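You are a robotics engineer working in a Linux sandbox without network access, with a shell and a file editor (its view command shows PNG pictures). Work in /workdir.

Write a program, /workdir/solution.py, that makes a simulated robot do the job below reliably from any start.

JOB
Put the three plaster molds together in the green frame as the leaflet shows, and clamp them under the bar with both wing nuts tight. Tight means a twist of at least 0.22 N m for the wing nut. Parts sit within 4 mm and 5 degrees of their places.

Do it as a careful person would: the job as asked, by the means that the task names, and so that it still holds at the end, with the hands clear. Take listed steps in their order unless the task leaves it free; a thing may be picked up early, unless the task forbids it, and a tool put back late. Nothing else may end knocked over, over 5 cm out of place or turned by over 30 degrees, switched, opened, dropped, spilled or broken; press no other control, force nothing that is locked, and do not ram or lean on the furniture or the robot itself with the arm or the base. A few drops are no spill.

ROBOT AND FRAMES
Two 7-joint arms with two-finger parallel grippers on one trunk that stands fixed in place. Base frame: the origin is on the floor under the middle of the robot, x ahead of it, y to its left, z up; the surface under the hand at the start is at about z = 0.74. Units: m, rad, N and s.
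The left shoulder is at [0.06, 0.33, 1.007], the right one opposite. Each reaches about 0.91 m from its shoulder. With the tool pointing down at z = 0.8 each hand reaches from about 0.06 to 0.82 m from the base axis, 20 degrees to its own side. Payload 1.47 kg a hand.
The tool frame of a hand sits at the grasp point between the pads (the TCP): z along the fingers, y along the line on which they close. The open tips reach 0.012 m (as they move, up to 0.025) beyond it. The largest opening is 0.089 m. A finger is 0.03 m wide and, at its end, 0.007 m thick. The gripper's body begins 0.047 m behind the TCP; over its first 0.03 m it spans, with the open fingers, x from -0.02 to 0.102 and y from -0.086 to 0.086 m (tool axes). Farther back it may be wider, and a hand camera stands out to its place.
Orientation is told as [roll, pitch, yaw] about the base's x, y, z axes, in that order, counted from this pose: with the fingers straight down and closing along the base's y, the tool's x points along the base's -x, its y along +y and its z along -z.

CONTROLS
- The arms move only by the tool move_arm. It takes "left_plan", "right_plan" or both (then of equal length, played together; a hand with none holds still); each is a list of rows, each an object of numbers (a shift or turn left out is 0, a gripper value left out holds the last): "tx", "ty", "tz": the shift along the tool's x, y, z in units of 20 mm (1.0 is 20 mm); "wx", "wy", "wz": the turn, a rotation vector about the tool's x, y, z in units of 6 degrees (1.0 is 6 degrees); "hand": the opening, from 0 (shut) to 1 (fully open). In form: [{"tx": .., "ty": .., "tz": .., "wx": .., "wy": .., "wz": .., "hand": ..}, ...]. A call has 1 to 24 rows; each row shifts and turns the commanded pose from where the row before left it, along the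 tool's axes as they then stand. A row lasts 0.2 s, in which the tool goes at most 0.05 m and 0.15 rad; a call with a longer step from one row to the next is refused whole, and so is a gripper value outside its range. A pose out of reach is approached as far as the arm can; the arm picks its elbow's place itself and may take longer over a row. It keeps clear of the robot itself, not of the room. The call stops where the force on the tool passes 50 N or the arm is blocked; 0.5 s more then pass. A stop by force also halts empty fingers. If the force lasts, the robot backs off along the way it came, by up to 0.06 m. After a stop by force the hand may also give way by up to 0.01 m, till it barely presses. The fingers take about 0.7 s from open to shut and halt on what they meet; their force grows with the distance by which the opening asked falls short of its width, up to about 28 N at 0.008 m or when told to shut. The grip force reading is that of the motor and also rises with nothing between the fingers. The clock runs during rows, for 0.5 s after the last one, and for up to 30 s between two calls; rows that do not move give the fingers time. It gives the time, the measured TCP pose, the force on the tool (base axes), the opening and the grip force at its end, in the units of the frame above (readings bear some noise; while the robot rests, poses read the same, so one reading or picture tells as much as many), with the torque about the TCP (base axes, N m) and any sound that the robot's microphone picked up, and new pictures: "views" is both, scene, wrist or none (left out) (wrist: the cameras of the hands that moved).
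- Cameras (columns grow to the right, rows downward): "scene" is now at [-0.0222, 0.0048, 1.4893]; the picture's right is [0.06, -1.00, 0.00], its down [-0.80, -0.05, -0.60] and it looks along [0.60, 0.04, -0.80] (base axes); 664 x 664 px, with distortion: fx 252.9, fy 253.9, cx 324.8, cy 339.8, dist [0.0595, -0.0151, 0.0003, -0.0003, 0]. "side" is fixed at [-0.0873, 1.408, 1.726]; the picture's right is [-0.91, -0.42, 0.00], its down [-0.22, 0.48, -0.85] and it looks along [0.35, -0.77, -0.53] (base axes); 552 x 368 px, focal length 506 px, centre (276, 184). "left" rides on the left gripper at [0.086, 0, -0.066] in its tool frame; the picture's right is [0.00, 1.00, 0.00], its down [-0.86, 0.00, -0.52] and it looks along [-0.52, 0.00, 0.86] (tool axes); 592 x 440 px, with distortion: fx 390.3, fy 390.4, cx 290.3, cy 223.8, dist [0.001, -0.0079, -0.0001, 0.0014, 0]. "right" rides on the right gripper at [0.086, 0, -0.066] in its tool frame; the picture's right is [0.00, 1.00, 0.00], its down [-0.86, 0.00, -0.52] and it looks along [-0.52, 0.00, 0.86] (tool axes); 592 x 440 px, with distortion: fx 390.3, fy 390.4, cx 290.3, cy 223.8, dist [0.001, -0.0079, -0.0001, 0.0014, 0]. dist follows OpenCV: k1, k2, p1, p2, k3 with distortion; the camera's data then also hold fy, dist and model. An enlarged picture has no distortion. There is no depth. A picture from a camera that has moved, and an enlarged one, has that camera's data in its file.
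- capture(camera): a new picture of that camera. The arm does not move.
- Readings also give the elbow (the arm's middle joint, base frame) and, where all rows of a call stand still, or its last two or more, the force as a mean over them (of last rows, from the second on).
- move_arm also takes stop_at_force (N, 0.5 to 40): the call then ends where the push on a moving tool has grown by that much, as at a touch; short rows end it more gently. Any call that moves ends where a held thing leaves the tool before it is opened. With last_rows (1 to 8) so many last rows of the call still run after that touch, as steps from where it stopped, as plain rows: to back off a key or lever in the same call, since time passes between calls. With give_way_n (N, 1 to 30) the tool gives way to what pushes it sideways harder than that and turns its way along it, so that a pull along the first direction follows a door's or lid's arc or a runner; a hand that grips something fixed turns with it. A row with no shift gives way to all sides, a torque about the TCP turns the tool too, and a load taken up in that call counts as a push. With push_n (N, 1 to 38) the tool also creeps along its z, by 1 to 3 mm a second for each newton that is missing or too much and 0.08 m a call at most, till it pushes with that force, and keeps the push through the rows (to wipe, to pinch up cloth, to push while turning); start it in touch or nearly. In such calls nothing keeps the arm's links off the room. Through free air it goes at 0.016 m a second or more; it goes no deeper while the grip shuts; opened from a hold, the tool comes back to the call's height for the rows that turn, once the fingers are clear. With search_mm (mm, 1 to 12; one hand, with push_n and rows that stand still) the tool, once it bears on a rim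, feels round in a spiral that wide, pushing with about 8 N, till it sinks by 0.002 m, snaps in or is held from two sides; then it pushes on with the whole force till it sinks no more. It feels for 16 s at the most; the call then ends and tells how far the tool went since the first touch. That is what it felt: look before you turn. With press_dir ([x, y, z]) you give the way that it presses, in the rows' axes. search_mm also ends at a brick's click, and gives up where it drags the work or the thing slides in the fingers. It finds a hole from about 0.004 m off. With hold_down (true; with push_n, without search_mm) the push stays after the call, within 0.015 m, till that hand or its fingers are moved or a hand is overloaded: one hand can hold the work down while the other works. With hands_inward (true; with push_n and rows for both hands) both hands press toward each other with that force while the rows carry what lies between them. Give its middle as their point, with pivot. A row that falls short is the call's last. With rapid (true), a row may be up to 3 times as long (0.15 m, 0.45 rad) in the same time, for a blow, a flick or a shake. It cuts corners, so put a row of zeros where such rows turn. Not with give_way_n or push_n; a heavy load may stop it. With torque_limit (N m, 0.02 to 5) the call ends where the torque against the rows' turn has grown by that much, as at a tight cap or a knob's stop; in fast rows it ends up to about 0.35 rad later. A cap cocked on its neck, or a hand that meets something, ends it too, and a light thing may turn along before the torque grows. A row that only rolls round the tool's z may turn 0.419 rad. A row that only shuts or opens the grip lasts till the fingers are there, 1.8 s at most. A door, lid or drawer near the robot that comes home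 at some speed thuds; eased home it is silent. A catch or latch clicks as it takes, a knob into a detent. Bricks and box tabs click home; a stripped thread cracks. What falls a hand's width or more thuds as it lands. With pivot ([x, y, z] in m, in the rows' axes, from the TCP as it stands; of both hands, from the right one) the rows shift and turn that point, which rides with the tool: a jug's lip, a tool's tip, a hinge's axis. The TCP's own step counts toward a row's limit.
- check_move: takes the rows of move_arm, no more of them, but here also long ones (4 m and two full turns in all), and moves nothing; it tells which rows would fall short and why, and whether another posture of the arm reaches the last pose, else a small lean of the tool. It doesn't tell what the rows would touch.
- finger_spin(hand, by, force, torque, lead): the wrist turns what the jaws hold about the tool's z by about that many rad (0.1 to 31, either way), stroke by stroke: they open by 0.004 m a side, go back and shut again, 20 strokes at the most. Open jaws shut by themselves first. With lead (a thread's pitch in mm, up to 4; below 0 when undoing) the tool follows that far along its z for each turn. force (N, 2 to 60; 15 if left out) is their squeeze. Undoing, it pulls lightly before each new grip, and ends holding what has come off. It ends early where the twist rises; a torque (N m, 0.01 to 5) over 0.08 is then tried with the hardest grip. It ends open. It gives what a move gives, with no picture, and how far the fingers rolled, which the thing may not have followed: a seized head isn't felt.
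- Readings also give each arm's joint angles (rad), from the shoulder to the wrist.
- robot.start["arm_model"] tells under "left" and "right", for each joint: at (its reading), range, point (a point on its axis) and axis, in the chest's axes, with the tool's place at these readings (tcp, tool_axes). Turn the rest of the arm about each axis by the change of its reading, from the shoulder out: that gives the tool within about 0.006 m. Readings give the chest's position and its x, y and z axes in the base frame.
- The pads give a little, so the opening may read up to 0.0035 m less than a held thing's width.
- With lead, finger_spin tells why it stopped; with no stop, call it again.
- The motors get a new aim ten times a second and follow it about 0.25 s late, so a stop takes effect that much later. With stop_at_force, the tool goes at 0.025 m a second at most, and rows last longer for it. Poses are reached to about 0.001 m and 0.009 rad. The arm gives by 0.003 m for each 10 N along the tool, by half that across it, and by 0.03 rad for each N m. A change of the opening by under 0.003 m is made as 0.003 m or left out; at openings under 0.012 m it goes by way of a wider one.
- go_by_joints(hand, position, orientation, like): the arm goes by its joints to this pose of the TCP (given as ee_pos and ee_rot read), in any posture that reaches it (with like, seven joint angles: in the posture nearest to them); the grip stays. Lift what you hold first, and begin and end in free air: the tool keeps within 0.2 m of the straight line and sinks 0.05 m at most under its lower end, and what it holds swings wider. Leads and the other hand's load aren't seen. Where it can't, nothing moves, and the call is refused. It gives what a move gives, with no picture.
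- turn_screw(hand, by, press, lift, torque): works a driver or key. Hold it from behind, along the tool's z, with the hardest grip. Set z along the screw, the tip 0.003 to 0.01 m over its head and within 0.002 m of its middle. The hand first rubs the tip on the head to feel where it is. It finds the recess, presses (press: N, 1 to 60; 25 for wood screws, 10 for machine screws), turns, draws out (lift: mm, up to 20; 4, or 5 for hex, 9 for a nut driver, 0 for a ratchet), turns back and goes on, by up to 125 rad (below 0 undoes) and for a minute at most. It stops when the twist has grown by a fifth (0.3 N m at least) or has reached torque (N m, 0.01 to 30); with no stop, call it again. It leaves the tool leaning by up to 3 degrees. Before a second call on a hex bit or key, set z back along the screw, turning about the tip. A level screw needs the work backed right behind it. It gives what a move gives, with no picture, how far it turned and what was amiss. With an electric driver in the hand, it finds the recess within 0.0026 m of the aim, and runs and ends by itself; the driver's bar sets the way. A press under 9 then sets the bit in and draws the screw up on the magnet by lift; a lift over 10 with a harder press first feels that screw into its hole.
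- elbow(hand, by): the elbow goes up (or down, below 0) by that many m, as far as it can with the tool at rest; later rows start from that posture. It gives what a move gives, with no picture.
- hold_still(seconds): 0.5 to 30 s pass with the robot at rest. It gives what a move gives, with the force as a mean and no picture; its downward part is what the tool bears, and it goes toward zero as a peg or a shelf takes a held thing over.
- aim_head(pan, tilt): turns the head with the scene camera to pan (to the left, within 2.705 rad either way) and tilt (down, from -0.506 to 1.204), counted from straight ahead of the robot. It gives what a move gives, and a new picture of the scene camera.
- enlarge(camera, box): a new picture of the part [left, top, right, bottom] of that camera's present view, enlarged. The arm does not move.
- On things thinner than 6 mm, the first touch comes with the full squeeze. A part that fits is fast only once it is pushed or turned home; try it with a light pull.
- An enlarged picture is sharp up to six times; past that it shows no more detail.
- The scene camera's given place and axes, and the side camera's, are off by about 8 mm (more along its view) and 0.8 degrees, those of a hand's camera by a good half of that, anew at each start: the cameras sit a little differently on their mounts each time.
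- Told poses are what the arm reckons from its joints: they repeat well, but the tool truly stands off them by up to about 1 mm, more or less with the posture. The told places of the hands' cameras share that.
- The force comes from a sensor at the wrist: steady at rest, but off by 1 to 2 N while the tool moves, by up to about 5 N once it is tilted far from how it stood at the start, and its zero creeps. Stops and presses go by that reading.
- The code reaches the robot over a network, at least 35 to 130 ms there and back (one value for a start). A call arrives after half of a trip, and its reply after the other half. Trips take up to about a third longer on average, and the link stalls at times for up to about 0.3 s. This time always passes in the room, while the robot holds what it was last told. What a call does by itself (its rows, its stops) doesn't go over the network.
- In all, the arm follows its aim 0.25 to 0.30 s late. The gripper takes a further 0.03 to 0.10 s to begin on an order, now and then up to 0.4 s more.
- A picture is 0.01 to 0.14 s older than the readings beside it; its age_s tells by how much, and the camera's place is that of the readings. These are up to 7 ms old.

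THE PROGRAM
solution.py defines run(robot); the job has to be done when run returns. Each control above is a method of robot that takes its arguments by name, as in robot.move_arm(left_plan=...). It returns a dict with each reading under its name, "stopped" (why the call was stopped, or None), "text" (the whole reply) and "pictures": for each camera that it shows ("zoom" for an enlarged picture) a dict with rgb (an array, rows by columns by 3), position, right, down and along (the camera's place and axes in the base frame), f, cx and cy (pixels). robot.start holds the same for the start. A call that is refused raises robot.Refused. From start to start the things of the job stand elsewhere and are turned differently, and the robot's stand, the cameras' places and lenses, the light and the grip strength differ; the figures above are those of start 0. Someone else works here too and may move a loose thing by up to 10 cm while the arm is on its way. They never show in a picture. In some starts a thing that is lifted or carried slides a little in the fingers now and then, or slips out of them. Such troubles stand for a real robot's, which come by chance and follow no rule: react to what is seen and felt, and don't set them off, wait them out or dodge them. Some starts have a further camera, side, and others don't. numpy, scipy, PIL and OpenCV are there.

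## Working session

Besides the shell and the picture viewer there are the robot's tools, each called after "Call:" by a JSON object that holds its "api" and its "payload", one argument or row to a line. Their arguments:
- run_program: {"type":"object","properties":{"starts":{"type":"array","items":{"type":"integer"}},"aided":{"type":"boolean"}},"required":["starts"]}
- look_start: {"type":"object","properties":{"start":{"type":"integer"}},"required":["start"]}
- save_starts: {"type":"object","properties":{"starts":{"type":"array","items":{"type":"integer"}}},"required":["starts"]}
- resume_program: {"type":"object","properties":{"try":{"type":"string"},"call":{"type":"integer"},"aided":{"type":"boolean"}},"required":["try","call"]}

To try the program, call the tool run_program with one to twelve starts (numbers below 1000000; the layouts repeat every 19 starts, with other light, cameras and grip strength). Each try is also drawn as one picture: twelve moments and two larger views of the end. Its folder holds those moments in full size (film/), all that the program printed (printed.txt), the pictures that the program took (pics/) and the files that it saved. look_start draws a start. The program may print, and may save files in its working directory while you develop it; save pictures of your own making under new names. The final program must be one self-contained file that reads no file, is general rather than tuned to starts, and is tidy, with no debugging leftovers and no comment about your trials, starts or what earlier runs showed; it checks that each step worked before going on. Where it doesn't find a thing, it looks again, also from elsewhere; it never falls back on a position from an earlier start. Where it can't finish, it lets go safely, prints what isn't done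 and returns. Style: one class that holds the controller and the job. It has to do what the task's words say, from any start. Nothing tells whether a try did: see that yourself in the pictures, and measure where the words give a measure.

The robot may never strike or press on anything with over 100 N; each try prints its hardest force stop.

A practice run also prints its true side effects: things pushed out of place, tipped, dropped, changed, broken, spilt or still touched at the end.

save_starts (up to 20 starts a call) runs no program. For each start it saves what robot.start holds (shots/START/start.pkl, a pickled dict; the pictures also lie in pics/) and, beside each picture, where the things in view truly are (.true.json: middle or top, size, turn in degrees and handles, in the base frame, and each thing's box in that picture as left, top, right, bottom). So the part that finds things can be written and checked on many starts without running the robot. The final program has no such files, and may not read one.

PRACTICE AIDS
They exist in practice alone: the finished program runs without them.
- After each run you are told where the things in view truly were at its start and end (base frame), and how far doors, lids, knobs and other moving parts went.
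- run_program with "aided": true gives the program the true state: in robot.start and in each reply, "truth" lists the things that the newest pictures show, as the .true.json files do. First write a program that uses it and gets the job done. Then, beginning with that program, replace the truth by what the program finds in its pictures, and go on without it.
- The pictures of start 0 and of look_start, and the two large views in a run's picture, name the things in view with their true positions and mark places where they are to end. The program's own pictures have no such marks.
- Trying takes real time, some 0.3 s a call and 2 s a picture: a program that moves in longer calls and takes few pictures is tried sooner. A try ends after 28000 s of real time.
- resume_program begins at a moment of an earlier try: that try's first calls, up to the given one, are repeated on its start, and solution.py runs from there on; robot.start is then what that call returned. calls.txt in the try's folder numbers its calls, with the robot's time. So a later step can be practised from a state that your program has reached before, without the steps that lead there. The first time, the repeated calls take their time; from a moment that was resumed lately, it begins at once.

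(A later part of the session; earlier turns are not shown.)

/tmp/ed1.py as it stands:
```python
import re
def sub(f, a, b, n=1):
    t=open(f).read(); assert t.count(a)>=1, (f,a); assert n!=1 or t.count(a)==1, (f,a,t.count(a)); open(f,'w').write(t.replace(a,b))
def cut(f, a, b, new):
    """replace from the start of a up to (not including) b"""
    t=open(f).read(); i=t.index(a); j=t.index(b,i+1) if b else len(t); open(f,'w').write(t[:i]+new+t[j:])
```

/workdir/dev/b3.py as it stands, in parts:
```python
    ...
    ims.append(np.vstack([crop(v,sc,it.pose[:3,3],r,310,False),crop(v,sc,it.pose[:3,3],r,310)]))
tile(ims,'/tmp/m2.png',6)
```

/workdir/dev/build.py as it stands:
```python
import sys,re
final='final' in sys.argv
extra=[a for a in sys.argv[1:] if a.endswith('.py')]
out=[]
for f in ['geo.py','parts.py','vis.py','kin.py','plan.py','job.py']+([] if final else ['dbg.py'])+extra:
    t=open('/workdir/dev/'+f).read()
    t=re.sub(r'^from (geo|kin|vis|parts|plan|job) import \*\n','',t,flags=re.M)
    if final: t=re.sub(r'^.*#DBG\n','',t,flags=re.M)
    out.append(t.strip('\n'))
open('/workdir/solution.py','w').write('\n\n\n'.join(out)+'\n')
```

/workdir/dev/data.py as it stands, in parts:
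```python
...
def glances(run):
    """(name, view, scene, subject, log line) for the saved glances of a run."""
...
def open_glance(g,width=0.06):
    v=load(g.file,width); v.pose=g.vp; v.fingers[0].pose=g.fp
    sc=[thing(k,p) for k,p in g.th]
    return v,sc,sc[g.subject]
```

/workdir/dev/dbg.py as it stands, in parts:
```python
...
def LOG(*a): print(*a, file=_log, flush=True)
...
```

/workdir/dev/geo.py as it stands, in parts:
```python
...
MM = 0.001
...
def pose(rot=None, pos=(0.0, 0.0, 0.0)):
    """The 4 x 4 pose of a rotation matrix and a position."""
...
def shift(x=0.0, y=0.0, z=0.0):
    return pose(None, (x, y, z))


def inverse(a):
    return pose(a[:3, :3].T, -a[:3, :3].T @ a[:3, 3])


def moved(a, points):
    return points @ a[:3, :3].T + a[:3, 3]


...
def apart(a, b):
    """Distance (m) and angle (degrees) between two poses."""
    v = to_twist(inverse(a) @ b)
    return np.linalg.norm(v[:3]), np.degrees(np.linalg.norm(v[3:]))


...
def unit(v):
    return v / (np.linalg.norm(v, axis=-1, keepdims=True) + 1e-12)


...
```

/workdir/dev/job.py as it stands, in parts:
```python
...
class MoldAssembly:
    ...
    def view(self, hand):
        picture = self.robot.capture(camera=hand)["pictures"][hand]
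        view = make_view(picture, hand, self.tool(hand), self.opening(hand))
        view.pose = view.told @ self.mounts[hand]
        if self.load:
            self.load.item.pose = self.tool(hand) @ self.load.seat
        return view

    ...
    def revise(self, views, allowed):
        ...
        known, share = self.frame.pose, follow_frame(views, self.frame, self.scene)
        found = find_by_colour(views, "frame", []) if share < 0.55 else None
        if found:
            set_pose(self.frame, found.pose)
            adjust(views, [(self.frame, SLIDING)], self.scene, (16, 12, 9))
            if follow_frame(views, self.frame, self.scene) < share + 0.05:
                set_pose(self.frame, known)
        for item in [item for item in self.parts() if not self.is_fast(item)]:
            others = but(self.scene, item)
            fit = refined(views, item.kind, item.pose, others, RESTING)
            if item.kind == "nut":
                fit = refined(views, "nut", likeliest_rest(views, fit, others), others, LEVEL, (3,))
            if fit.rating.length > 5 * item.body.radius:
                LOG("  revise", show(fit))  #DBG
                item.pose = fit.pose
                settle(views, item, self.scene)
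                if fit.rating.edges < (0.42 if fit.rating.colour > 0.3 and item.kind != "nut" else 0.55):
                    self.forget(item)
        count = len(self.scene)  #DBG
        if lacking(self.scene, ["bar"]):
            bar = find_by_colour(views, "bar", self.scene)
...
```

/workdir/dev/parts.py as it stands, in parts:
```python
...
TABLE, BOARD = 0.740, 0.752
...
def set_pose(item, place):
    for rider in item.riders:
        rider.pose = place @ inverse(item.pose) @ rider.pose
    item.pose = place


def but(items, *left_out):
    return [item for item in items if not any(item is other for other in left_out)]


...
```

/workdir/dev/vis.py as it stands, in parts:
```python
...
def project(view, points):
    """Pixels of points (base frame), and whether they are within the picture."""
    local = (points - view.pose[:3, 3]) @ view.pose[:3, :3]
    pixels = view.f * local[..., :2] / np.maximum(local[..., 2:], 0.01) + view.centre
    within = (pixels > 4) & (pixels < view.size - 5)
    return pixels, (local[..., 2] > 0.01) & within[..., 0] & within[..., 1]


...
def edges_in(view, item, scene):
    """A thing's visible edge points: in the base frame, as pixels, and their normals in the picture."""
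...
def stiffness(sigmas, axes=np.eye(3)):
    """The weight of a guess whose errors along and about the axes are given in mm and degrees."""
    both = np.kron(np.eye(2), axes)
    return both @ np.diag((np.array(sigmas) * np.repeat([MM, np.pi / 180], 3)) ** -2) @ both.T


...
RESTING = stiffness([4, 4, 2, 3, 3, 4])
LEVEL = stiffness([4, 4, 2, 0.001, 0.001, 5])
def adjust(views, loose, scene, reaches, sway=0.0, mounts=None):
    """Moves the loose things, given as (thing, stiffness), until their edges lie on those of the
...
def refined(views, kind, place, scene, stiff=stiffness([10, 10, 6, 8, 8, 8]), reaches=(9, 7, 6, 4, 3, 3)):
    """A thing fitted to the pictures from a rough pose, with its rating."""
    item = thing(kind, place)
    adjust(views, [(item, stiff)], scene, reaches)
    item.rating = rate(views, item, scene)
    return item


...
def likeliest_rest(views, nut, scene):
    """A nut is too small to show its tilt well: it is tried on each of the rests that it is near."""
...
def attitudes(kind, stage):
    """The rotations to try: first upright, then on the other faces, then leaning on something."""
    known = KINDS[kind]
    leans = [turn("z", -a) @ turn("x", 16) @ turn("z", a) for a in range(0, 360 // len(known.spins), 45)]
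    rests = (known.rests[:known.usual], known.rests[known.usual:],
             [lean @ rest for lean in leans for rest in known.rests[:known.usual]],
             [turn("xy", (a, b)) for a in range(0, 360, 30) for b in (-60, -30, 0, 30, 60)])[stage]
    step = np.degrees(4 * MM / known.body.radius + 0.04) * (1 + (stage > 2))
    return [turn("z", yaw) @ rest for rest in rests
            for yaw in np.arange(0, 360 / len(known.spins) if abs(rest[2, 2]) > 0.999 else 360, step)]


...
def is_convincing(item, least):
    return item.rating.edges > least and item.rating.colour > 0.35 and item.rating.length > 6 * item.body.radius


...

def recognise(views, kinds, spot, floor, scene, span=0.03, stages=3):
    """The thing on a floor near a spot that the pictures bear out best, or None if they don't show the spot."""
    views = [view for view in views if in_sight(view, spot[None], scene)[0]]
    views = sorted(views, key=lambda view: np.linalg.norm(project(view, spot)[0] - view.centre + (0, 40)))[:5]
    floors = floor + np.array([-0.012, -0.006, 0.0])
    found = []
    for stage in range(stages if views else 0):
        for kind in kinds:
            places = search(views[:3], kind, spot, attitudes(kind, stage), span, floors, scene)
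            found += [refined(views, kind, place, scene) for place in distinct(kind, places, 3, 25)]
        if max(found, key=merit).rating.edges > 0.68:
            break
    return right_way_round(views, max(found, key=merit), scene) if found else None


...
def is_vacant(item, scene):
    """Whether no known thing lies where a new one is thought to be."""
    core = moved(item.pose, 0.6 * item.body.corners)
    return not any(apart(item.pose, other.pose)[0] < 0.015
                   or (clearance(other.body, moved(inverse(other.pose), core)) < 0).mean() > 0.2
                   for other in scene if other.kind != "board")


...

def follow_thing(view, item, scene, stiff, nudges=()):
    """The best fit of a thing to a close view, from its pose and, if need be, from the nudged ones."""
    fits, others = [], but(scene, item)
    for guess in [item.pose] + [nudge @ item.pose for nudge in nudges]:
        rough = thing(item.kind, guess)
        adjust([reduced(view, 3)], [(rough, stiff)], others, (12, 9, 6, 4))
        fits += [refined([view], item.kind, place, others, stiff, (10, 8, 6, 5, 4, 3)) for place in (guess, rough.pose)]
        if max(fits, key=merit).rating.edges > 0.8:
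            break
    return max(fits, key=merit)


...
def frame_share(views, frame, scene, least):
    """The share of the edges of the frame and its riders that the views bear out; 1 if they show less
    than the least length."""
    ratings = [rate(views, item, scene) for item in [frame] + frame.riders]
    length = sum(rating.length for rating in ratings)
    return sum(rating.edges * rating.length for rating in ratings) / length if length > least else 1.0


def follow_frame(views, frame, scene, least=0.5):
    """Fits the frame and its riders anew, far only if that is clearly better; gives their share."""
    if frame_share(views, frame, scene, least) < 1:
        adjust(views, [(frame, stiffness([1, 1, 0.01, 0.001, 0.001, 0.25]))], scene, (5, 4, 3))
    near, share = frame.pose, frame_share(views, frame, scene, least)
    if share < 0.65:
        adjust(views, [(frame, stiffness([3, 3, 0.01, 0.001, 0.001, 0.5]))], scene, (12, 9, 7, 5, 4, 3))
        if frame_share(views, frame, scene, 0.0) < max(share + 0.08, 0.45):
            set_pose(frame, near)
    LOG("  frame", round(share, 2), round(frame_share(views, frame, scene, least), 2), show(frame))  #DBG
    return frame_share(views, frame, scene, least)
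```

```bash
cd /workdir/dev; cat > /tmp/e.py <<'E'
exec(open('/tmp/ed1.py').read())
cut('vis.py','''    near, share = frame.pose, frame_share(views, frame, scene, least)''','''    LOG("  frame", round''','''    near, share = frame.pose, frame_share(views, frame, scene, least)
    best, needed = near, max(share + 0.08, 0.45)
    for x, y in ((0, 0), (2.5, 0), (-2.5, 0), (0, 2.5), (0, -2.5)) if share < 0.65 else ():
        set_pose(frame, near @ shift(x * MM, y * MM))
        reaches = (7, 5, 4, 3) if x or y else (12, 9, 7, 5, 4, 3)
        adjust(views, [(frame, stiffness([3, 3, 0.01, 0.001, 0.001, 0.5]))], scene, reaches)
        far = frame_share(views, frame, scene, 0.0)
        if far > needed:
            best, needed = frame.pose, far
    set_pose(frame, best)
''')
sub('vis.py','def recognise(views, kinds, spot, floor, scene, span=0.03, stages=3):','def recognise(views, kinds, spot, floor, scene, span=0.03):')
sub('vis.py','    for stage in range(stages if views else 0):','    for stage in range(0 if not views else 3 if "nut" in kinds else 4):')
sub('vis.py','''"""The rotations to try: first upright, then on the other faces, then leaning on something."""''','''"""The rotations to try: first upright, then on the other faces, then leaning on something, then any."""''')
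sub('vis.py','''def follow_thing(''','''def refit(views, item, scene):
    """The fit of a known thing to views from afar; a loose block that fits poorly may have tipped over."""
    others = but(scene, item)
    fit = refined(views, item.kind, item.pose, others, RESTING)
    if item.kind == "nut":
        return refined(views, "nut", likeliest_rest(views, fit, others), others, LEVEL, (3,))
    if item.kind != "bar" and item.slot is None and 0.4 < fit.rating.edges < 0.62:
        other = recognise(views, [item.kind], fit.pose[:3, 3], BOARD, others, 0.02)
        if other and is_convincing(other, 0.62) and is_vacant(other, others):
            return other
    return fit


def follow_thing(''')
sub('job.py','''            others = but(self.scene, item)
            fit = refined(views, item.kind, item.pose, others, RESTING)
            if item.kind == "nut":
                fit = refined(views, "nut", likeliest_rest(views, fit, others), others, LEVEL, (3,))
''','''            fit = refit(views, item, self.scene)
''')
E
python /tmp/e.py; cat > /tmp/n4.py <<'E'
from data import *
import sys,os,vis,time
for run in sorted(os.listdir('/workdir/runs')):
    if run[:3] not in ('028','029',): continue
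    G=glances('/workdir/runs/'+run)
    L=open('/workdir/runs/%s/log.txt'%run).read().split('\n')
    t0=time.time();c=0
    for n in G:
        i=[k for k,l in enumerate(L) if l.endswith('saved '+n)][0]
        fl=[l for l in L[i-3:i] if l.startswith('  frame')]
        if not fl or float(fl[-1].split()[2])>=0.65: continue
        w=0.004 if 'held nut' in G[n].line else 0.052 if 'held' in G[n].line else 0.066
        v,sc,it=open_glance(G[n],w)
        frame=sc[0]; frame.riders=[t for t in sc[2:] if t.kind in('foot','half','collar','bar') and (t is not it or 'held' not in G[n].line) and (np.abs(moved(inverse(frame.pose),t.pose[:3,3]))[:2]<(0.12,0.03)).all()]
        p0=frame.pose; s0=frame_share([v],frame,sc,0)
        s=vis.follow_frame([v],frame,sc); c+=1
        if apart(frame.pose,p0)[0]>0.0012: print(run,n,v.hand,G[n].line[8:20],'share %.2f %.2f'%(s0,s),p0[:2,3]*1000,frame.pose[:2,3]*1000)
    print(run,c,round(time.time()-t0,1),flush=True)
E
timeout 550 ./py /tmp/n4.py
```

```text
028_start38 6 0.8
028_start39 13 3.3
028_start40 24 6.4
028_start45 g048 left   bar [389.0 share 0.45 0.56 [510.45 -49.24] [508.71 -49.44]
028_start45 27 9.8
028_start49 g046 left   nut [303.3 share 0.40 0.61 [460.61  -0.57] [459.22  -0.65]
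028_start49 27 10.7
028_start67 18 6.3
029_start50 18 5.6
029_start51 19 6.7
029_start52 24 7.5
029_start53 21 6.4
029_start54 18 5.7
029_start55 g022 right  held half [ share 0.38 0.55 [509.84   0.68] [512.52   0.96]
029_start55 g023 right  held half [ share 0.29 0.50 [509.74   0.5 ] [512.48   0.31]
029_start55 20 6.9
029_start56 17 4.8
029_start86 12 4.0
```

```bash
cd /workdir/dev; cat > /tmp/n3.py <<'E'
from data import *
ims=[]
G=glances('/workdir/runs/029_start53')
for n in ('g031','g032','g033'):
        v,sc,it=open_glance(G[n],0.043)
        im=np.clip(v.image,0,255).astype(np.uint8).copy()
        for q in edges_in(v,it,sc)[1]: cv2.circle(im,(int(q[0]*16),int(q[1]*16)),20,(255,0,0),-1,cv2.LINE_AA,4)
        ims.append(im)
cv2.imwrite('/tmp/m2.png',np.hstack(ims[:3])[...,::-1])
E
./py /tmp/n3.py
```

```text
(no output)
```

View /tmp/m2.png

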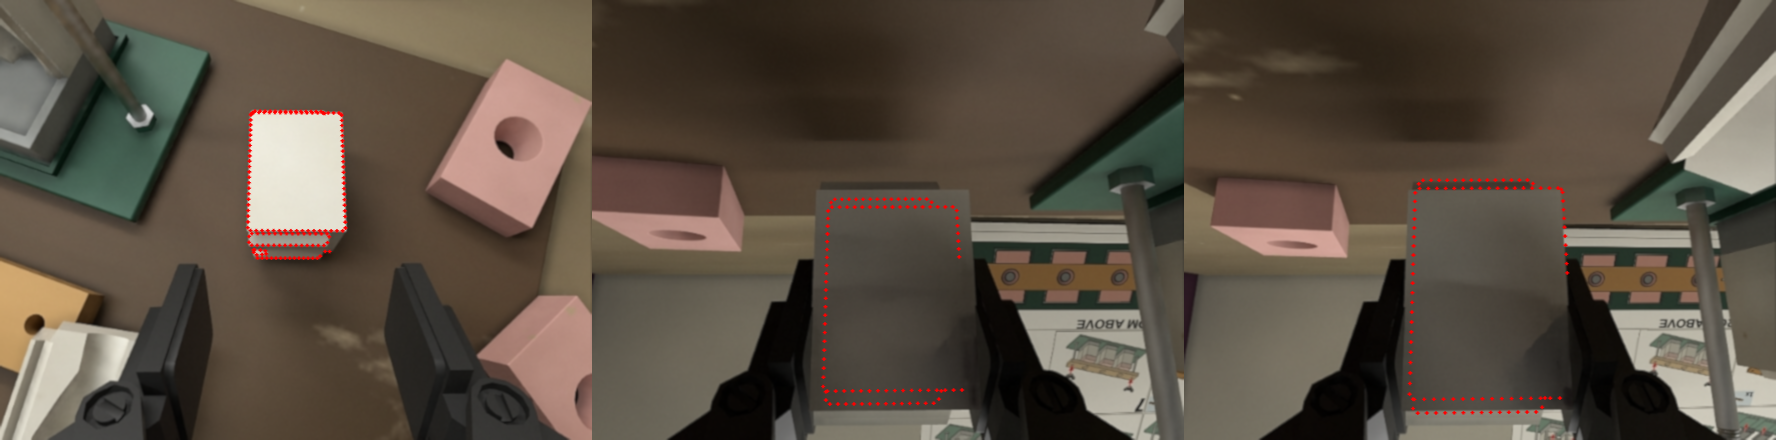

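```bash
cd /workdir/dev; wc -l *.py | tail -30; grep -n "def slid" -A28 vis.py; grep -n "def follow_held" -A60 job.py vis.py
```

```text
     7 b3.py
    41 base.py
    10 build.py
    33 collect.py
    67 data.py
    20 dbg.py
    53 dimfit.py
    68 edge_test.py
   159 geo.py
   741 job.py
   113 kin.py
    31 meas.py
    55 models.py
    12 mont.py
   144 parts.py
   391 plan.py
    14 t1.py
   593 vis.py
   394 vis_old.py
    26 x_reach.py
    19 x_track.py
  2991 total
208:def slid(views, place, rise):
209-    """A pose raised along the line of sight, so that it looks much the same."""
210-    sight = sum(unit(place[:3, 3] - view.pose[:3, 3]) * (project(view, place[:3, 3])[1] + 0.01) for view in views)
211-    return shift(*rise * sight / sight[2]) @ place
212-
213-
214-def floor_gaps(body, place, scene):
215-    """How far each level that a thing may lie on, over the board or beside it, is over its bottom."""
216-    board = scene[1]
217-    beyond = (np.abs(moved(inverse(board.pose), place[:3, 3])) - board.body.high)[:2].max()
218-    levels = FLOORS if abs(beyond) < body.radius else FLOORS[:1] if beyond > 0 else FLOORS[1:]
219-    return levels - lowest(body, place)
220-
221-
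222-def floor_gap(body, place, scene):
223-    return min(floor_gaps(body, place, scene), key=abs)
224-
225-
226-def likeliest_rest(views, nut, scene):
227-    """A nut is too small to show its tilt well: it is tried on each of the rests that it is near."""
228-    best, least = nut.pose, rate(views, nut, scene).edges - 0.04
229-    for rest, spin in product(KINDS["nut"].rests, KINDS["nut"].spins):
230-        way = nut.pose @ inverse(rest @ spin)
231-        yaw = np.degrees(np.arctan2(way[1, 0] - way[0, 1], way[0, 0] + way[1, 1]))
232-        place = shift(*nut.pose[:3, 3]) @ turn("z", yaw) @ rest @ spin
233-        if apart(place, nut.pose)[1] < 40:
234-            place = slid(views, place, floor_gap(nut.body, place, scene))
235-            fit = refined(views, "nut", place, scene, LEVEL, (12, 9, 7, 5, 4, 3))
236-            if fit.rating.edges > least:
vis.py:497:def follow_held(view, item, scene, tool, width, play):
vis.py-498-    """The fit of a thing in the fingers, where it may slide and swing, and wobble by some degrees.
vis.py-499-    A change in height is trusted only if it is clear; a nut is too small to show one."""
vis.py-500-    tips = tool @ shift(z=finger_tip(width) - 0.008)
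vis.py-501-    slips = [tips @ slip @ inverse(tips) for slip in (shift(z=0.008), turn("y", 14), turn("y", -14))]
vis.py-502-    fit = follow_thing(view, item, scene, stiffness([5, 1, 5, play, 8, play], tool[:3, :3]), slips)
vis.py-503-    rise = fit.pose[2, 3] - item.pose[2, 3] - SWELL
vis.py-504-    fit.dz = rise + SWELL  #DBG
vis.py-505-    doubt = 1.0 if item.kind == "nut" else np.exp(-(rise / (1.6 * MM)) ** 2)
vis.py-506-    fit.pose = slid([view], fit.pose, -SWELL - doubt * rise)
vis.py-507-    return fit
vis.py-508-
vis.py-509-
vis.py-510-def tippings(item):
vis.py-511-    """The ways in which a block may have tipped, with one side on a rim."""
vis.py-512-    base = item.pose @ shift(z=item.body.low[2])
vis.py-513-    return [base @ shift(z=0.002) @ turn(axis, angle) @ inverse(base) for axis in "xy" for angle in (-7, 7)]
vis.py-514-
vis.py-515-
vis.py-516-def follow_resting(view, item, scene):
vis.py-517-    """The fit of a thing at rest; a nut may have tipped over."""
vis.py-518-    others = but(scene, item)
vis.py-519-    fit = follow_thing(view, item, scene, RESTING, tippings(item) if item.kind != "nut" else ())
vis.py-520-    if item.kind == "nut":
vis.py-521-        fit = refined([view], "nut", likeliest_rest([view], fit, others), others, LEVEL, (3,))
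vis.py-522-        floor = lowest(item.body, item.pose) + floor_gap(item.body, item.pose, scene)
vis.py-523-        if fit.rating.edges < 0.68:
vis.py-524-            other = recognise([view], ["nut"], item.pose[:3, 3], max(floor, BOARD), others, 0.02)
vis.py-525-            better = other and is_convincing(other, fit.rating.edges + 0.04) and is_vacant(other, others)
vis.py-526-            fit = other if better else fit
vis.py-527-    z = fit.pose[2, 3]  #DBG
vis.py-528-    settle([view], fit, others)
vis.py-529-    fit.dz = z - fit.pose[2, 3]  #DBG
vis.py-530-    return fit
vis.py-531-
vis.py-532-
vis.py-533-def fit_askew(views, nut, scene):
vis.py-534-    """The fit of a nut to close views from several sides, whichever way it leans."""
vis.py-535-    turns = [from_twist(np.r_[0, 0, 0, np.radians(angles)]) for angles in product(range(-45, 46, 15), repeat=3)
vis.py-536-             if np.linalg.norm(angles) < 50]
vis.py-537-    floors, others = lowest(nut.body, nut.pose) + np.arange(-8, 9) * MM, but(scene, nut)
vis.py-538-    found = search(views, "nut", nut.pose[:3, 3], [way @ pose(nut.pose[:3, :3]) for way in turns], 0.008, floors, others)
vis.py-539-    fits = [thing("nut", place) for place in distinct("nut", found, 8, 18)]
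vis.py-540-    for fit in fits:
vis.py-541-        swayed = [Record(**vars(view)) for view in views]
vis.py-542-        adjust(swayed, [(fit, stiffness([5, 5, 5, 12, 12, 12]))], others, (9, 7, 6, 5, 4, 3, 3), 0.5)
vis.py-543-        fit.rating = rate(swayed, fit, others)
vis.py-544-    return max(fits, key=merit)
vis.py-545-
vis.py-546-
vis.py-547-def follow_level(view, nut, scene):
vis.py-548-    """The fit of a nut whose height and tilt are known."""
vis.py-549-    fit = follow_thing(view, nut, scene, LEVEL)
vis.py-550-    fit.dz = fit.pose[2, 3] - nut.pose[2, 3]  #DBG
vis.py-551-    fit.pose = slid([view], fit.pose, nut.pose[2, 3] - fit.pose[2, 3])
vis.py-552-    return fit
vis.py-553-
vis.py-554-
vis.py-555-def follow_neighbour(view, item, scene):
vis.py-556-    """Fits a resting thing anew if the view shows it well; gives whether it may still be there."""
vis.py-557-    if rate([view], item, scene).length < 6 * item.body.radius:
```

```bash
cd /workdir/dev; cat > /tmp/e.py <<'EOF'
exec(open('/tmp/ed1.py').read())
sub('vis.py', '''    sight = sum(unit(place[:3, 3] - view.pose[:3, 3]) * (project(view, place[:3, 3])[1] + 0.01) for view in views)
    return shift(*rise * sight / sight[2]) @ place
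''', '''    sight = unit(sum(unit(place[:3, 3] - view.pose[:3, 3]) * (project(view, place[:3, 3])[1] + 0.01) for view in views))
    return shift(*rise * sight[:2] * sight[2] / max(sight[2] ** 2, 0.1), rise) @ place
''')
sub('vis.py', '''"""A pose raised along the line of sight, so that it looks much the same."""''', '''"""A pose raised along the line of sight, unless that is near level, so that it looks much the same."""''')
EOF
./py /tmp/e.py; python build.py; cat geo.py parts.py
```

```text
from functools import lru_cache
from itertools import product
from types import SimpleNamespace as Record

import cv2
import numpy as np
from numpy.lib.stride_tricks import sliding_window_view
from scipy.spatial import ConvexHull
from scipy.spatial.transform import Rotation

MM = 0.001
UP = np.array([0.0, 0.0, 1.0])


# ---------------------------------------------------------------- poses

def pose(rot=None, pos=(0.0, 0.0, 0.0)):
    """The 4 x 4 pose of a rotation matrix and a position."""
    out = np.eye(4)
    if rot is not None:
        out[:3, :3] = rot
    out[:3, 3] = pos
    return out


def turn(axis, degrees):
    return pose(Rotation.from_euler(axis, degrees, degrees=True).as_matrix())


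def shift(x=0.0, y=0.0, z=0.0):
    return pose(None, (x, y, z))


def inverse(a):
    return pose(a[:3, :3].T, -a[:3, :3].T @ a[:3, 3])


def moved(a, points):
    return points @ a[:3, :3].T + a[:3, 3]


def from_twist(v):
    return pose(Rotation.from_rotvec(v[3:]).as_matrix(), v[:3])


def to_twist(a):
    return np.r_[a[:3, 3], Rotation.from_matrix(a[:3, :3]).as_rotvec()]


def nudged(place, step):
    """A pose shifted, and turned about its own origin, by a step in the base's axes."""
    return pose(Rotation.from_rotvec(step[3:]).as_matrix() @ place[:3, :3], place[:3, 3] + step[:3])


def offset_of(place, guess):
    spin = Rotation.from_matrix(place[:3, :3] @ guess[:3, :3].T).as_rotvec()
    return np.r_[place[:3, 3] - guess[:3, 3], spin]


def apart(a, b):
    """Distance (m) and angle (degrees) between two poses."""
    v = to_twist(inverse(a) @ b)
    return np.linalg.norm(v[:3]), np.degrees(np.linalg.norm(v[3:]))


def heading(a, axis=0):
    """The yaw (degrees) of one of a pose's axes."""
    return np.degrees(np.arctan2(a[1, axis], a[0, axis]))


def unit(v):
    return v / (np.linalg.norm(v, axis=-1, keepdims=True) + 1e-12)


# ---------------------------------------------------------------- shapes (given in mm)

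def rect(x0, x1, y0, y1, z):
    return np.array([[x0, y0, z], [x1, y0, z], [x1, y1, z], [x0, y1, z]], float)


def plate(wide, deep, z, x=0.0):
    return rect(x - wide / 2, x + wide / 2, -deep / 2, deep / 2, z)


def ring(radius, z, x=0.0, count=20):
    a = np.arange(count) * 2 * np.pi / count
    return np.c_[x + radius * np.cos(a), radius * np.sin(a), np.full(count, z)]


def block(x0, x1, y0, y1, z0, z1):
    return np.r_[rect(x0, x1, y0, y1, z0), rect(x0, x1, y0, y1, z1)]


def closed(loop):
    return np.r_[loop, loop[:1]]


def cage(low, high):
    """The edges of the prism between two loops."""
    return [closed(low), closed(high)] + [np.array(pair) for pair in zip(low, high)]


def along_lines(lines, step):
    """Evenly spaced points on polylines, and the lines' directions there."""
    points, tangents = [np.zeros((0, 3))], [np.zeros((0, 3))]
    for line in lines:
        for a, b in zip(line[:-1], line[1:]):
            count = max(1, int(round(np.linalg.norm(b - a) / step)))
            points.append(a + np.outer((np.arange(count) + 0.5) / count, b - a))
            tangents.append(np.tile(unit(b - a), (count, 1)))
    return np.vstack(points), np.vstack(tangents)


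def shape(solids, lines, cones=(), step=2.5):
    """A body: convex solids that hide things, sharp edges, and cones (x, r0, z0, r1, z1)."""
    solids = [s * MM for s in solids]
    faces = [np.unique(np.round(ConvexHull(s).equations, 6) + 0.0, axis=0) for s in solids]
    most = max(len(f) for f in faces)
    planes = np.stack([np.resize(f, (most, 4)) for f in faces], axis=1).astype(np.float32)
    points, tangents = along_lines(lines, step)
    corners = np.vstack(solids)
    return Record(solids=solids, planes=planes, points=points * MM, tangents=tangents, step=step * MM,
                  cones=np.array(cones) * MM, corners=corners[ConvexHull(corners).vertices],
                  low=corners.min(0), high=corners.max(0), radius=np.linalg.norm(corners, axis=1).max())


def heights(body, points):
    """How far points lie over the body's planes, by plane, solid and point."""
    return body.planes[..., :3] @ points.T.astype(np.float32) + body.planes[..., 3:]


def clearance(body, points):
    """About how far points are from the body; below 0 within it."""
    return heights(body, points).max(0).min(0)


def hidden(body, points, eye, skin=0.3 * MM):
    """Which points the body hides from the eye (all in the body's frame)."""
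    start = heights(body, points) + skin
    rise = heights(body, eye[None]) + skin - start
    entering = rise < 0
    cut = -start / (rise + 1e-12)
    enter, leave = (cut * entering).max(0).clip(0), np.where(entering, 1, cut).min(0).clip(None, 1)
    return (enter < leave).any(0)


def seen_edges(body, eye):
    """The edge points and their directions that an eye (in the body's frame) sees."""
    lines = []
    for x, r0, z0, r1, z1 in body.cones:
        out = eye[:2] - (x, 0.0)
        reach = (r0 + (r1 - r0) * (eye[2] - z0) / (z1 - z0)) / (np.linalg.norm(out) + 1e-9)
        for side in (-1, 1) if abs(reach) < 1 else ():
            a = np.arctan2(out[1], out[0]) + side * np.arccos(reach)
            lines.append(np.array([[x + r * np.cos(a), r * np.sin(a), z] for r, z in ((r0, z0), (r1, z1))]))
    points, tangents = along_lines(lines, body.step)
    points, tangents = np.vstack([body.points, points]), np.vstack([body.tangents, tangents])
    keep = ~hidden(body, points, eye)
    return points[keep], tangents[keep]
from geo import *
# ---------------------------------------------------------------- the things

TABLE, BOARD = 0.740, 0.752
FLOORS = BOARD + np.array([-12, 0, 10, 27, 89, 113, 131]) * MM
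POCKETS, STUDS = (-88, 0, 88), (-150, 150)


def frame_shape():
    low, high = plate(334.6, 110.4, 0.8), plate(334.8, 110.8, 10)
    solids, lines = [np.r_[low - (0, 0, 0.8), high]], cage(low, high)
    for x in POCKETS:
        for s in (-1, 1):
            solids.append(block(x + 27.5 * s, x + 30.5 * s, -46.5, 46.5, 0, 15))
            solids.append(block(x - 30.5, x + 30.5, 43.25 * s, 46.5 * s, 0, 15))
        lines += [closed(plate(*size, z, x)) for size in ((55, 86.5), (61, 93)) for z in (10, 15)]
    solids += [np.r_[ring(4, 0, x, 8), ring(4, 139, x, 8)] for x in STUDS]
    lines += [closed(ring(3, 139, x, 8)) for x in STUDS]
    return shape(solids, lines, [(x, 4, 20, 4, 137) for x in STUDS], 4)


def bar_shape():
    low, high = plate(336, 44, -9), plate(336, 44, 9)
    holes = [ring(13.5, 9, x) for x in POCKETS] + [ring(5, 9, x, 12) for x in STUDS]
    return shape([np.r_[low, high]], cage(low, high) + [closed(hole) for hole in holes], step=4)


def dished(height, side):
    """Solids and edges of a mold block with the tenons' recess in its top (1) or bottom (-1)."""
    z = side * height / 2
    back, face = plate(52, 84, -z), plate(52, 84, z)
    rim, floor = plate(41, 73, z), plate(38, 70, z - 5 * side)
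    walls = [np.vstack([loop[[i - 1, i]] for loop in (back, face, rim, floor)]) for i in range(4)]
    return walls + [np.r_[back, plate(52, 84, z - 5 * side)]], cage(back, face) + cage(rim, floor)


def foot_shape():
    return shape(*dished(22, 1))


def collar_shape():
    solids, lines = dished(24, -1)
    return shape(solids, lines + [closed(ring(13, 12)), closed(ring(8, -7))])


def half_shape():
    """A mold half: the cavity faces -y, its neck is up, the ridge is at +x."""
    cavity = [(10, -33), (14.5, -24), (16, -15), (15.6, -5), (7, 19.6), (8, 33)]
    outline = np.array([[-20, -21], [-26, -21], [-26, 21], [26, 21], [26, -21], [23.8, -21],
                        [21.5, -23.3], [20, -21]], float)
    ends = [np.c_[outline, np.full(len(outline), z)] for z in (-28, 28)]
    solids = [block(-26, 26, -5, 21, -28, 28)]
    lines = ends + [np.array([ends[0][i], ends[1][i]]) for i in (1, 2, 3, 4, 6)]
    for s, bore in ((-1, cavity[0][0]), (1, cavity[-1][0])):
        root, tip = rect(-20, 20, -21, 15, 28 * s), rect(-18.5, 18.5, -21, 13.5, 33 * s)
        mouth = ring(bore, 33 * s, 0, 16)[:9] - (0, 21, 0)
        lines += [root[[1, 2, 3, 0]], np.r_[mouth[:1], tip[[1, 2, 3, 0]], mouth[::-1]]]
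        lines += [np.array(pair) for pair in zip(root, tip)]
        lines.append(np.array([[s * r, -21, z] for r, z in cavity]))
        solids.append(block(16 * s, 26 * s, -21, 21, -28, 28))
        solids.append(np.r_[rect(-20, 20, bore - 21, 15, 27 * s), rect(-18.5, 18.5, bore - 21, 13.5, 33 * s)])
        solids += [np.r_[rect(e * bore, e * 20, -21, 15, 28 * s), rect(e * bore, e * 18.5, -21, 13.5, 33 * s)]
                   for e in (-1, 1)]
    return shape(solids, lines)


def nut_shape():
    """A wing nut; its origin is 12 mm over its base."""
    wing = [(8.7, -9.3), (14.9, -7.8), (23, 2.4), (21.8, 10.8), (14, 11.1), (7.3, 0.2)]
    solids = [np.r_[ring(9.5, -12, 0, 12), ring(8.1, 0.2, 0, 12)]]
    lines = [closed(ring(r, z, 0, 14)) for r, z in ((9.5, -12), (8.1, 0.2), (4.85, 0.2), (4.85, -12))]
    for s in (-1, 1):
        faces = [np.array([[s * x, y, z] for x, z in wing]) for y in (-1.65, 1.65)]
        solids.append(np.vstack(faces))
        lines += faces
    return shape(solids, lines, [(0, 9.5, -12, 8.1, 0.2)], 1.5)


def board_shape():
    """The board, and the table's front edge before it."""
    low, high = plate(780, 330, -12), plate(780, 330, 0)
    return shape([np.r_[low, high]], cage(low, high) + [rect(-390, 390, -205, 0, -12)[:2]], step=8)


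def leaflet_shape():
    """The leaflet leans back (+y) on its wedge."""
    face = np.array([[-213, 0, 0], [213, 0, 0], [213, 160, 256], [-213, 160, 256]], float)
    wedge = np.r_[rect(-205, 205, 2, 190, 0), [[-205, 95, 150], [205, 95, 150]]]
    return shape([np.r_[face, face + (0, 2, -1)], wedge], [closed(face)], step=8)


def kind_of(body, tint, count, rests=((0, 0),), usual=1, twin=True):
    """A kind of thing. Its rests are turns about its x and y, the usual ones first; a twin looks
    the same half a turn on."""
    return Record(body=body, tint=tint, count=count, rests=[turn("xy", rest) for rest in rests], usual=usual,
                  spins=[turn("z", a) for a in ((0, 180) if twin else (0,))])


ON_ANY_FACE = ((0, 0), (180, 0), (90, 0), (0, 90), (-90, 0), (0, -90))
KINDS = {"frame": kind_of(frame_shape(), "green", 1),
         "board": kind_of(board_shape(), None, 1),
         "leaflet": kind_of(leaflet_shape(), "pale", 1, twin=False),
         "bar": kind_of(bar_shape(), "yellow", 1),
         "foot": kind_of(foot_shape(), "pale", 3, ON_ANY_FACE[:4]),
         "half": kind_of(half_shape(), "pale", 6, ON_ANY_FACE, twin=False),
         "collar": kind_of(collar_shape(), "pink", 3, ON_ANY_FACE[:4]),
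         "nut": kind_of(nut_shape(), "pale", 2, ((0, 0), (119, 0), (97.5, 11.5), (97.5, -11.5), (180, 0)), 4)}


def thing(kind, place):
    """A thing of the scene, with the slot that it fills, the riders that sit fast on it, and the pose
    that a close study last gave."""
    return Record(kind=kind, body=KINDS[kind].body, pose=place, slot=None, riders=[], studied=None)


def set_pose(item, place):
    for rider in item.riders:
        rider.pose = place @ inverse(item.pose) @ rider.pose
    item.pose = place


def but(items, *left_out):
    return [item for item in items if not any(item is other for other in left_out)]


def lowest(body, place):
    return moved(place, body.corners)[:, 2].min()


def set_on(body, rotation, x, y, z):
    """The pose of a body, so turned, that stands at (x, y) on a surface of height z."""
    return shift(x, y, z - lowest(body, rotation)) @ rotation


def slots(kind, xs, y, z, yaw=0):
    return kind, [shift(x * MM, y * MM, z * MM) @ turn("z", yaw) for x in xs]


STEPS = {"feet": slots("foot", POCKETS, 0, 21),
         "far halves": slots("half", POCKETS, 21, 60),
         "near halves": slots("half", POCKETS, -21, 60, 180),
         "collars": slots("collar", POCKETS, 0, 101),
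         "bar": slots("bar", (0,), 0, 122),
         "wing nuts": slots("nut", STUDS, 0, 150)}
```

Call:
{"api": "run_program", "payload": {
  "starts": [74,70,69,72]
}}

```text
start 74: the program ran to its end; ended at 1221 s after 593 calls; force stops 0; side effects: none; picture: runs/030_start74/film.png
truly, at the start (base frame, m): mold foot middle [0.565, 0.335, 0.763], turned -90.0 degrees; mold half middle [0.549, 0.24, 0.785], turned -90.0 degrees; mold half middle [0.589, -0.212, 0.785], turned 28.0 degrees; mold collar middle [0.348, -0.307, 0.764], turned 98.0 degrees; mold foot middle [0.45, 0.335, 0.763], turned -90.0 degrees; mold half middle [0.382, 0.258, 0.785], turned -75.0 degrees; mold half middle [0.451, -0.24, 0.785], turned 90.0 degrees; mold collar middle [0.45, -0.335, 0.764], turned -90.0 degrees; mold foot middle [0.332, 0.366, 0.763], turned 95.0 degrees; mold half middle [0.295, 0.229, 0.785], turned 171.0 degrees; mold half middle [0.277, -0.442, 0.761], turned -25.0 degrees; mold collar middle [0.436, -0.425, 0.758], turned -75.0 degrees; clamp bar middle [0.39, 0.0, 0.761], turned -90.0 degrees; wing nut middle [0.32, 0.11, 0.763], turned -90.0 degrees; wing nut middle [0.36, -0.227, 0.759], turned -59.0 degrees; mold frame middle [0.51, 0.0, 0.821], turned -90.0 degrees
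truly, at the end (base frame, m): mold foot middle [0.51, 0.0, 0.773], turned -90.0 degrees; mold half middle [0.531, 0.087, 0.812], turned -90.0 degrees; mold half middle [0.53, 0.0, 0.812], turned -90.0 degrees; mold collar middle [0.511, 0.087, 0.852], turned -90.0 degrees; mold foot middle [0.51, 0.087, 0.773], turned -90.0 degrees; mold half middle [0.53, -0.089, 0.812], turned -89.0 degrees; mold half middle [0.49, -0.089, 0.812], turned 90.0 degrees; mold collar middle [0.51, -0.089, 0.852], turned -90.0 degrees; mold foot middle [0.51, -0.089, 0.773], turned -90.0 degrees; mold half middle [0.491, 0.088, 0.812], turned 90.0 degrees; mold half middle [0.491, 0.0, 0.812], turned 90.0 degrees; mold collar middle [0.51, 0.0, 0.852], turned -90.0 degrees; clamp bar middle [0.51, 0.0, 0.873], turned -90.0 degrees; wing nut middle [0.509, -0.15, 0.894], turned -107.0 degrees; wing nut middle [0.51, 0.15, 0.894], turned -142.0 degrees
The molds are together and clamped.

start 70: the program ran to its end; ended at 1836 s after 836 calls; force stops 0; side effects: none; picture: runs/030_start70/film.png
truly, at the start (base frame, m): mold foot middle [0.63, 0.321, 0.76], turned -148.0 degrees; mold half middle [0.593, 0.196, 0.785], turned -70.0 degrees; mold half middle [0.513, -0.288, 0.785], turned 76.0 degrees; mold collar middle [0.562, -0.419, 0.764], turned 79.0 degrees; mold foot middle [0.45, 0.285, 0.763], turned -90.0 degrees; mold half middle [0.449, 0.19, 0.785], turned -90.0 degrees; mold half middle [0.437, -0.292, 0.785], turned 147.0 degrees; mold collar middle [0.449, -0.418, 0.764], turned 128.0 degrees; mold foot middle [0.31, 0.3, 0.763], turned 154.0 degrees; mold half middle [0.315, 0.185, 0.785], turned -63.0 degrees; mold half middle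 [0.299, -0.305, 0.785], turned 26.0 degrees; mold collar middle [0.352, -0.445, 0.763], turned 1.0 degrees; clamp bar middle [0.39, -0.05, 0.761], turned -90.0 degrees; wing nut middle [0.292, -0.021, 0.759], turned 41.0 degrees; wing nut middle [0.328, -0.111, 0.759], turned -5.0 degrees; mold frame middle [0.51, -0.05, 0.821], turned -90.0 degrees
truly, at the end (base frame, m): mold foot middle [0.51, 0.037, 0.773], turned 90.0 degrees; mold half middle [0.53, 0.037, 0.812], turned -90.0 degrees; mold half middle [0.49, -0.139, 0.812], turned 90.0 degrees; mold collar middle [0.51, -0.139, 0.852], turned 90.0 degrees; mold foot middle [0.51, -0.05, 0.773], turned -90.0 degrees; mold half middle [0.53, -0.05, 0.812], turned -90.0 degrees; mold half middle [0.529, -0.139, 0.812], turned -90.0 degrees; mold collar middle [0.51, -0.05, 0.852], turned -90.0 degrees; mold foot middle [0.509, -0.139, 0.773], turned -90.0 degrees; mold half middle [0.49, 0.038, 0.812], turned 90.0 degrees; mold half middle [0.49, -0.05, 0.812], turned 90.0 degrees; mold collar middle [0.51, 0.038, 0.852], turned 90.0 degrees; clamp bar middle [0.509, -0.051, 0.873], turned -90.0 degrees; wing nut middle [0.509, 0.1, 0.894], turned 31.0 degrees; wing nut middle [0.509, -0.2, 0.894], turned 25.0 degrees
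The molds are together and clamped.

start 69: the program ran to its end; ended at 1693 s after 826 calls; force stops 0; side effects: none; picture: runs/030_start69/film.png
truly, at the start (base frame, m): mold foot middle [0.582, 0.311, 0.76], turned 27.0 degrees; mold half middle [0.5, 0.185, 0.785], turned -37.0 degrees; mold half middle [0.523, -0.29, 0.785], turned 125.0 degrees; mold collar middle [0.531, -0.394, 0.764], turned 51.0 degrees; mold foot middle [0.479, 0.281, 0.763], turned 17.0 degrees; mold half middle [0.406, 0.173, 0.785], turned -176.0 degrees; mold half middle [0.424, -0.271, 0.785], turned 62.0 degrees; mold collar middle [0.4, -0.385, 0.764], turned -90.0 degrees; mold foot middle [0.255, 0.324, 0.763], turned -175.0 degrees; mold half middle [0.248, -0.016, 0.785], turned -141.0 degrees; mold half middle [0.241, -0.384, 0.785], turned -94.0 degrees; mold collar middle [0.352, -0.48, 0.758], turned -1.0 degrees; clamp bar middle [0.34, -0.05, 0.761], turned -90.0 degrees; wing nut middle [0.253, 0.105, 0.759], turned 17.0 degrees; wing nut middle [0.276, -0.263, 0.759], turned 35.0 degrees; mold frame middle [0.46, -0.05, 0.821], turned -90.0 degrees
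truly, at the end (base frame, m): mold foot middle [0.461, -0.138, 0.773], turned 90.0 degrees; mold half middle [0.481, 0.038, 0.812], turned -90.0 degrees; mold half middle [0.442, -0.138, 0.812], turned 90.0 degrees; mold collar middle [0.462, -0.139, 0.852], turned 90.0 degrees; mold foot middle [0.461, -0.05, 0.773], turned 90.0 degrees; mold half middle [0.482, -0.05, 0.812], turned -90.0 degrees; mold half middle [0.441, 0.038, 0.812], turned 90.0 degrees; mold collar middle [0.462, -0.05, 0.852], turned -90.0 degrees; mold foot middle [0.461, 0.038, 0.773], turned -90.0 degrees; mold half middle [0.481, -0.138, 0.812], turned -90.0 degrees; mold half middle [0.442, -0.05, 0.812], turned 90.0 degrees; mold collar middle [0.461, 0.037, 0.852], turned 90.0 degrees; clamp bar middle [0.461, -0.05, 0.873], turned -90.0 degrees; wing nut middle [0.461, 0.1, 0.894], turned 32.0 degrees; wing nut middle [0.46, -0.2, 0.894], turned -161.0 degrees
The molds are together and clamped.

start 72: the program ran to its end; ended at 1527 s after 706 calls; force stops 0; side effects: none; picture: runs/030_start72/film.png
truly, at the start (base frame, m): mold foot middle [0.515, 0.385, 0.763], turned -90.0 degrees; mold half middle [0.498, 0.278, 0.785], turned -48.0 degrees; mold half middle [0.53, -0.188, 0.785], turned 69.0 degrees; mold collar middle [0.513, -0.3, 0.764], turned -102.0 degrees; mold foot middle [0.4, 0.385, 0.763], turned -90.0 degrees; mold half middle [0.394, 0.274, 0.785], turned -70.0 degrees; mold half middle [0.422, -0.172, 0.785], turned 169.0 degrees; mold collar middle [0.396, -0.362, 0.76], turned -33.0 degrees; mold foot middle [0.26, 0.453, 0.76], turned 68.0 degrees; mold half middle [0.29, 0.336, 0.785], turned -10.0 degrees; mold half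 middle [0.26, -0.125, 0.785], turned -93.0 degrees; mold collar middle [0.291, -0.382, 0.758], turned 3.0 degrees; clamp bar middle [0.34, 0.05, 0.761], turned -90.0 degrees; wing nut middle [0.272, 0.02, 0.759], turned 80.0 degrees; wing nut middle [0.259, -0.273, 0.759], turned 103.0 degrees; mold frame middle [0.46, 0.05, 0.821], turned -90.0 degrees
truly, at the end (base frame, m): mold foot middle [0.461, 0.051, 0.773], turned -90.0 degrees; mold half middle [0.482, 0.139, 0.812], turned -90.0 degrees; mold half middle [0.48, 0.05, 0.812], turned -90.0 degrees; mold collar middle [0.462, -0.037, 0.852], turned -90.0 degrees; mold foot middle [0.462, 0.139, 0.773], turned -90.0 degrees; mold half middle [0.441, -0.037, 0.812], turned 90.0 degrees; mold half middle [0.482, -0.036, 0.812], turned -90.0 degrees; mold collar middle [0.461, 0.051, 0.852], turned 90.0 degrees; mold foot middle [0.461, -0.037, 0.773], turned 90.0 degrees; mold half middle [0.442, 0.139, 0.812], turned 90.0 degrees; mold half middle [0.441, 0.05, 0.812], turned 90.0 degrees; mold collar middle [0.462, 0.139, 0.852], turned 90.0 degrees; clamp bar middle [0.461, 0.051, 0.873], turned -90.0 degrees; wing nut middle [0.461, -0.099, 0.894], turned 82.0 degrees; wing nut middle [0.461, 0.201, 0.894], turned -136.0 degrees
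Stopped, as a wing nut has jammed over the bar. Not done: tightening.
```

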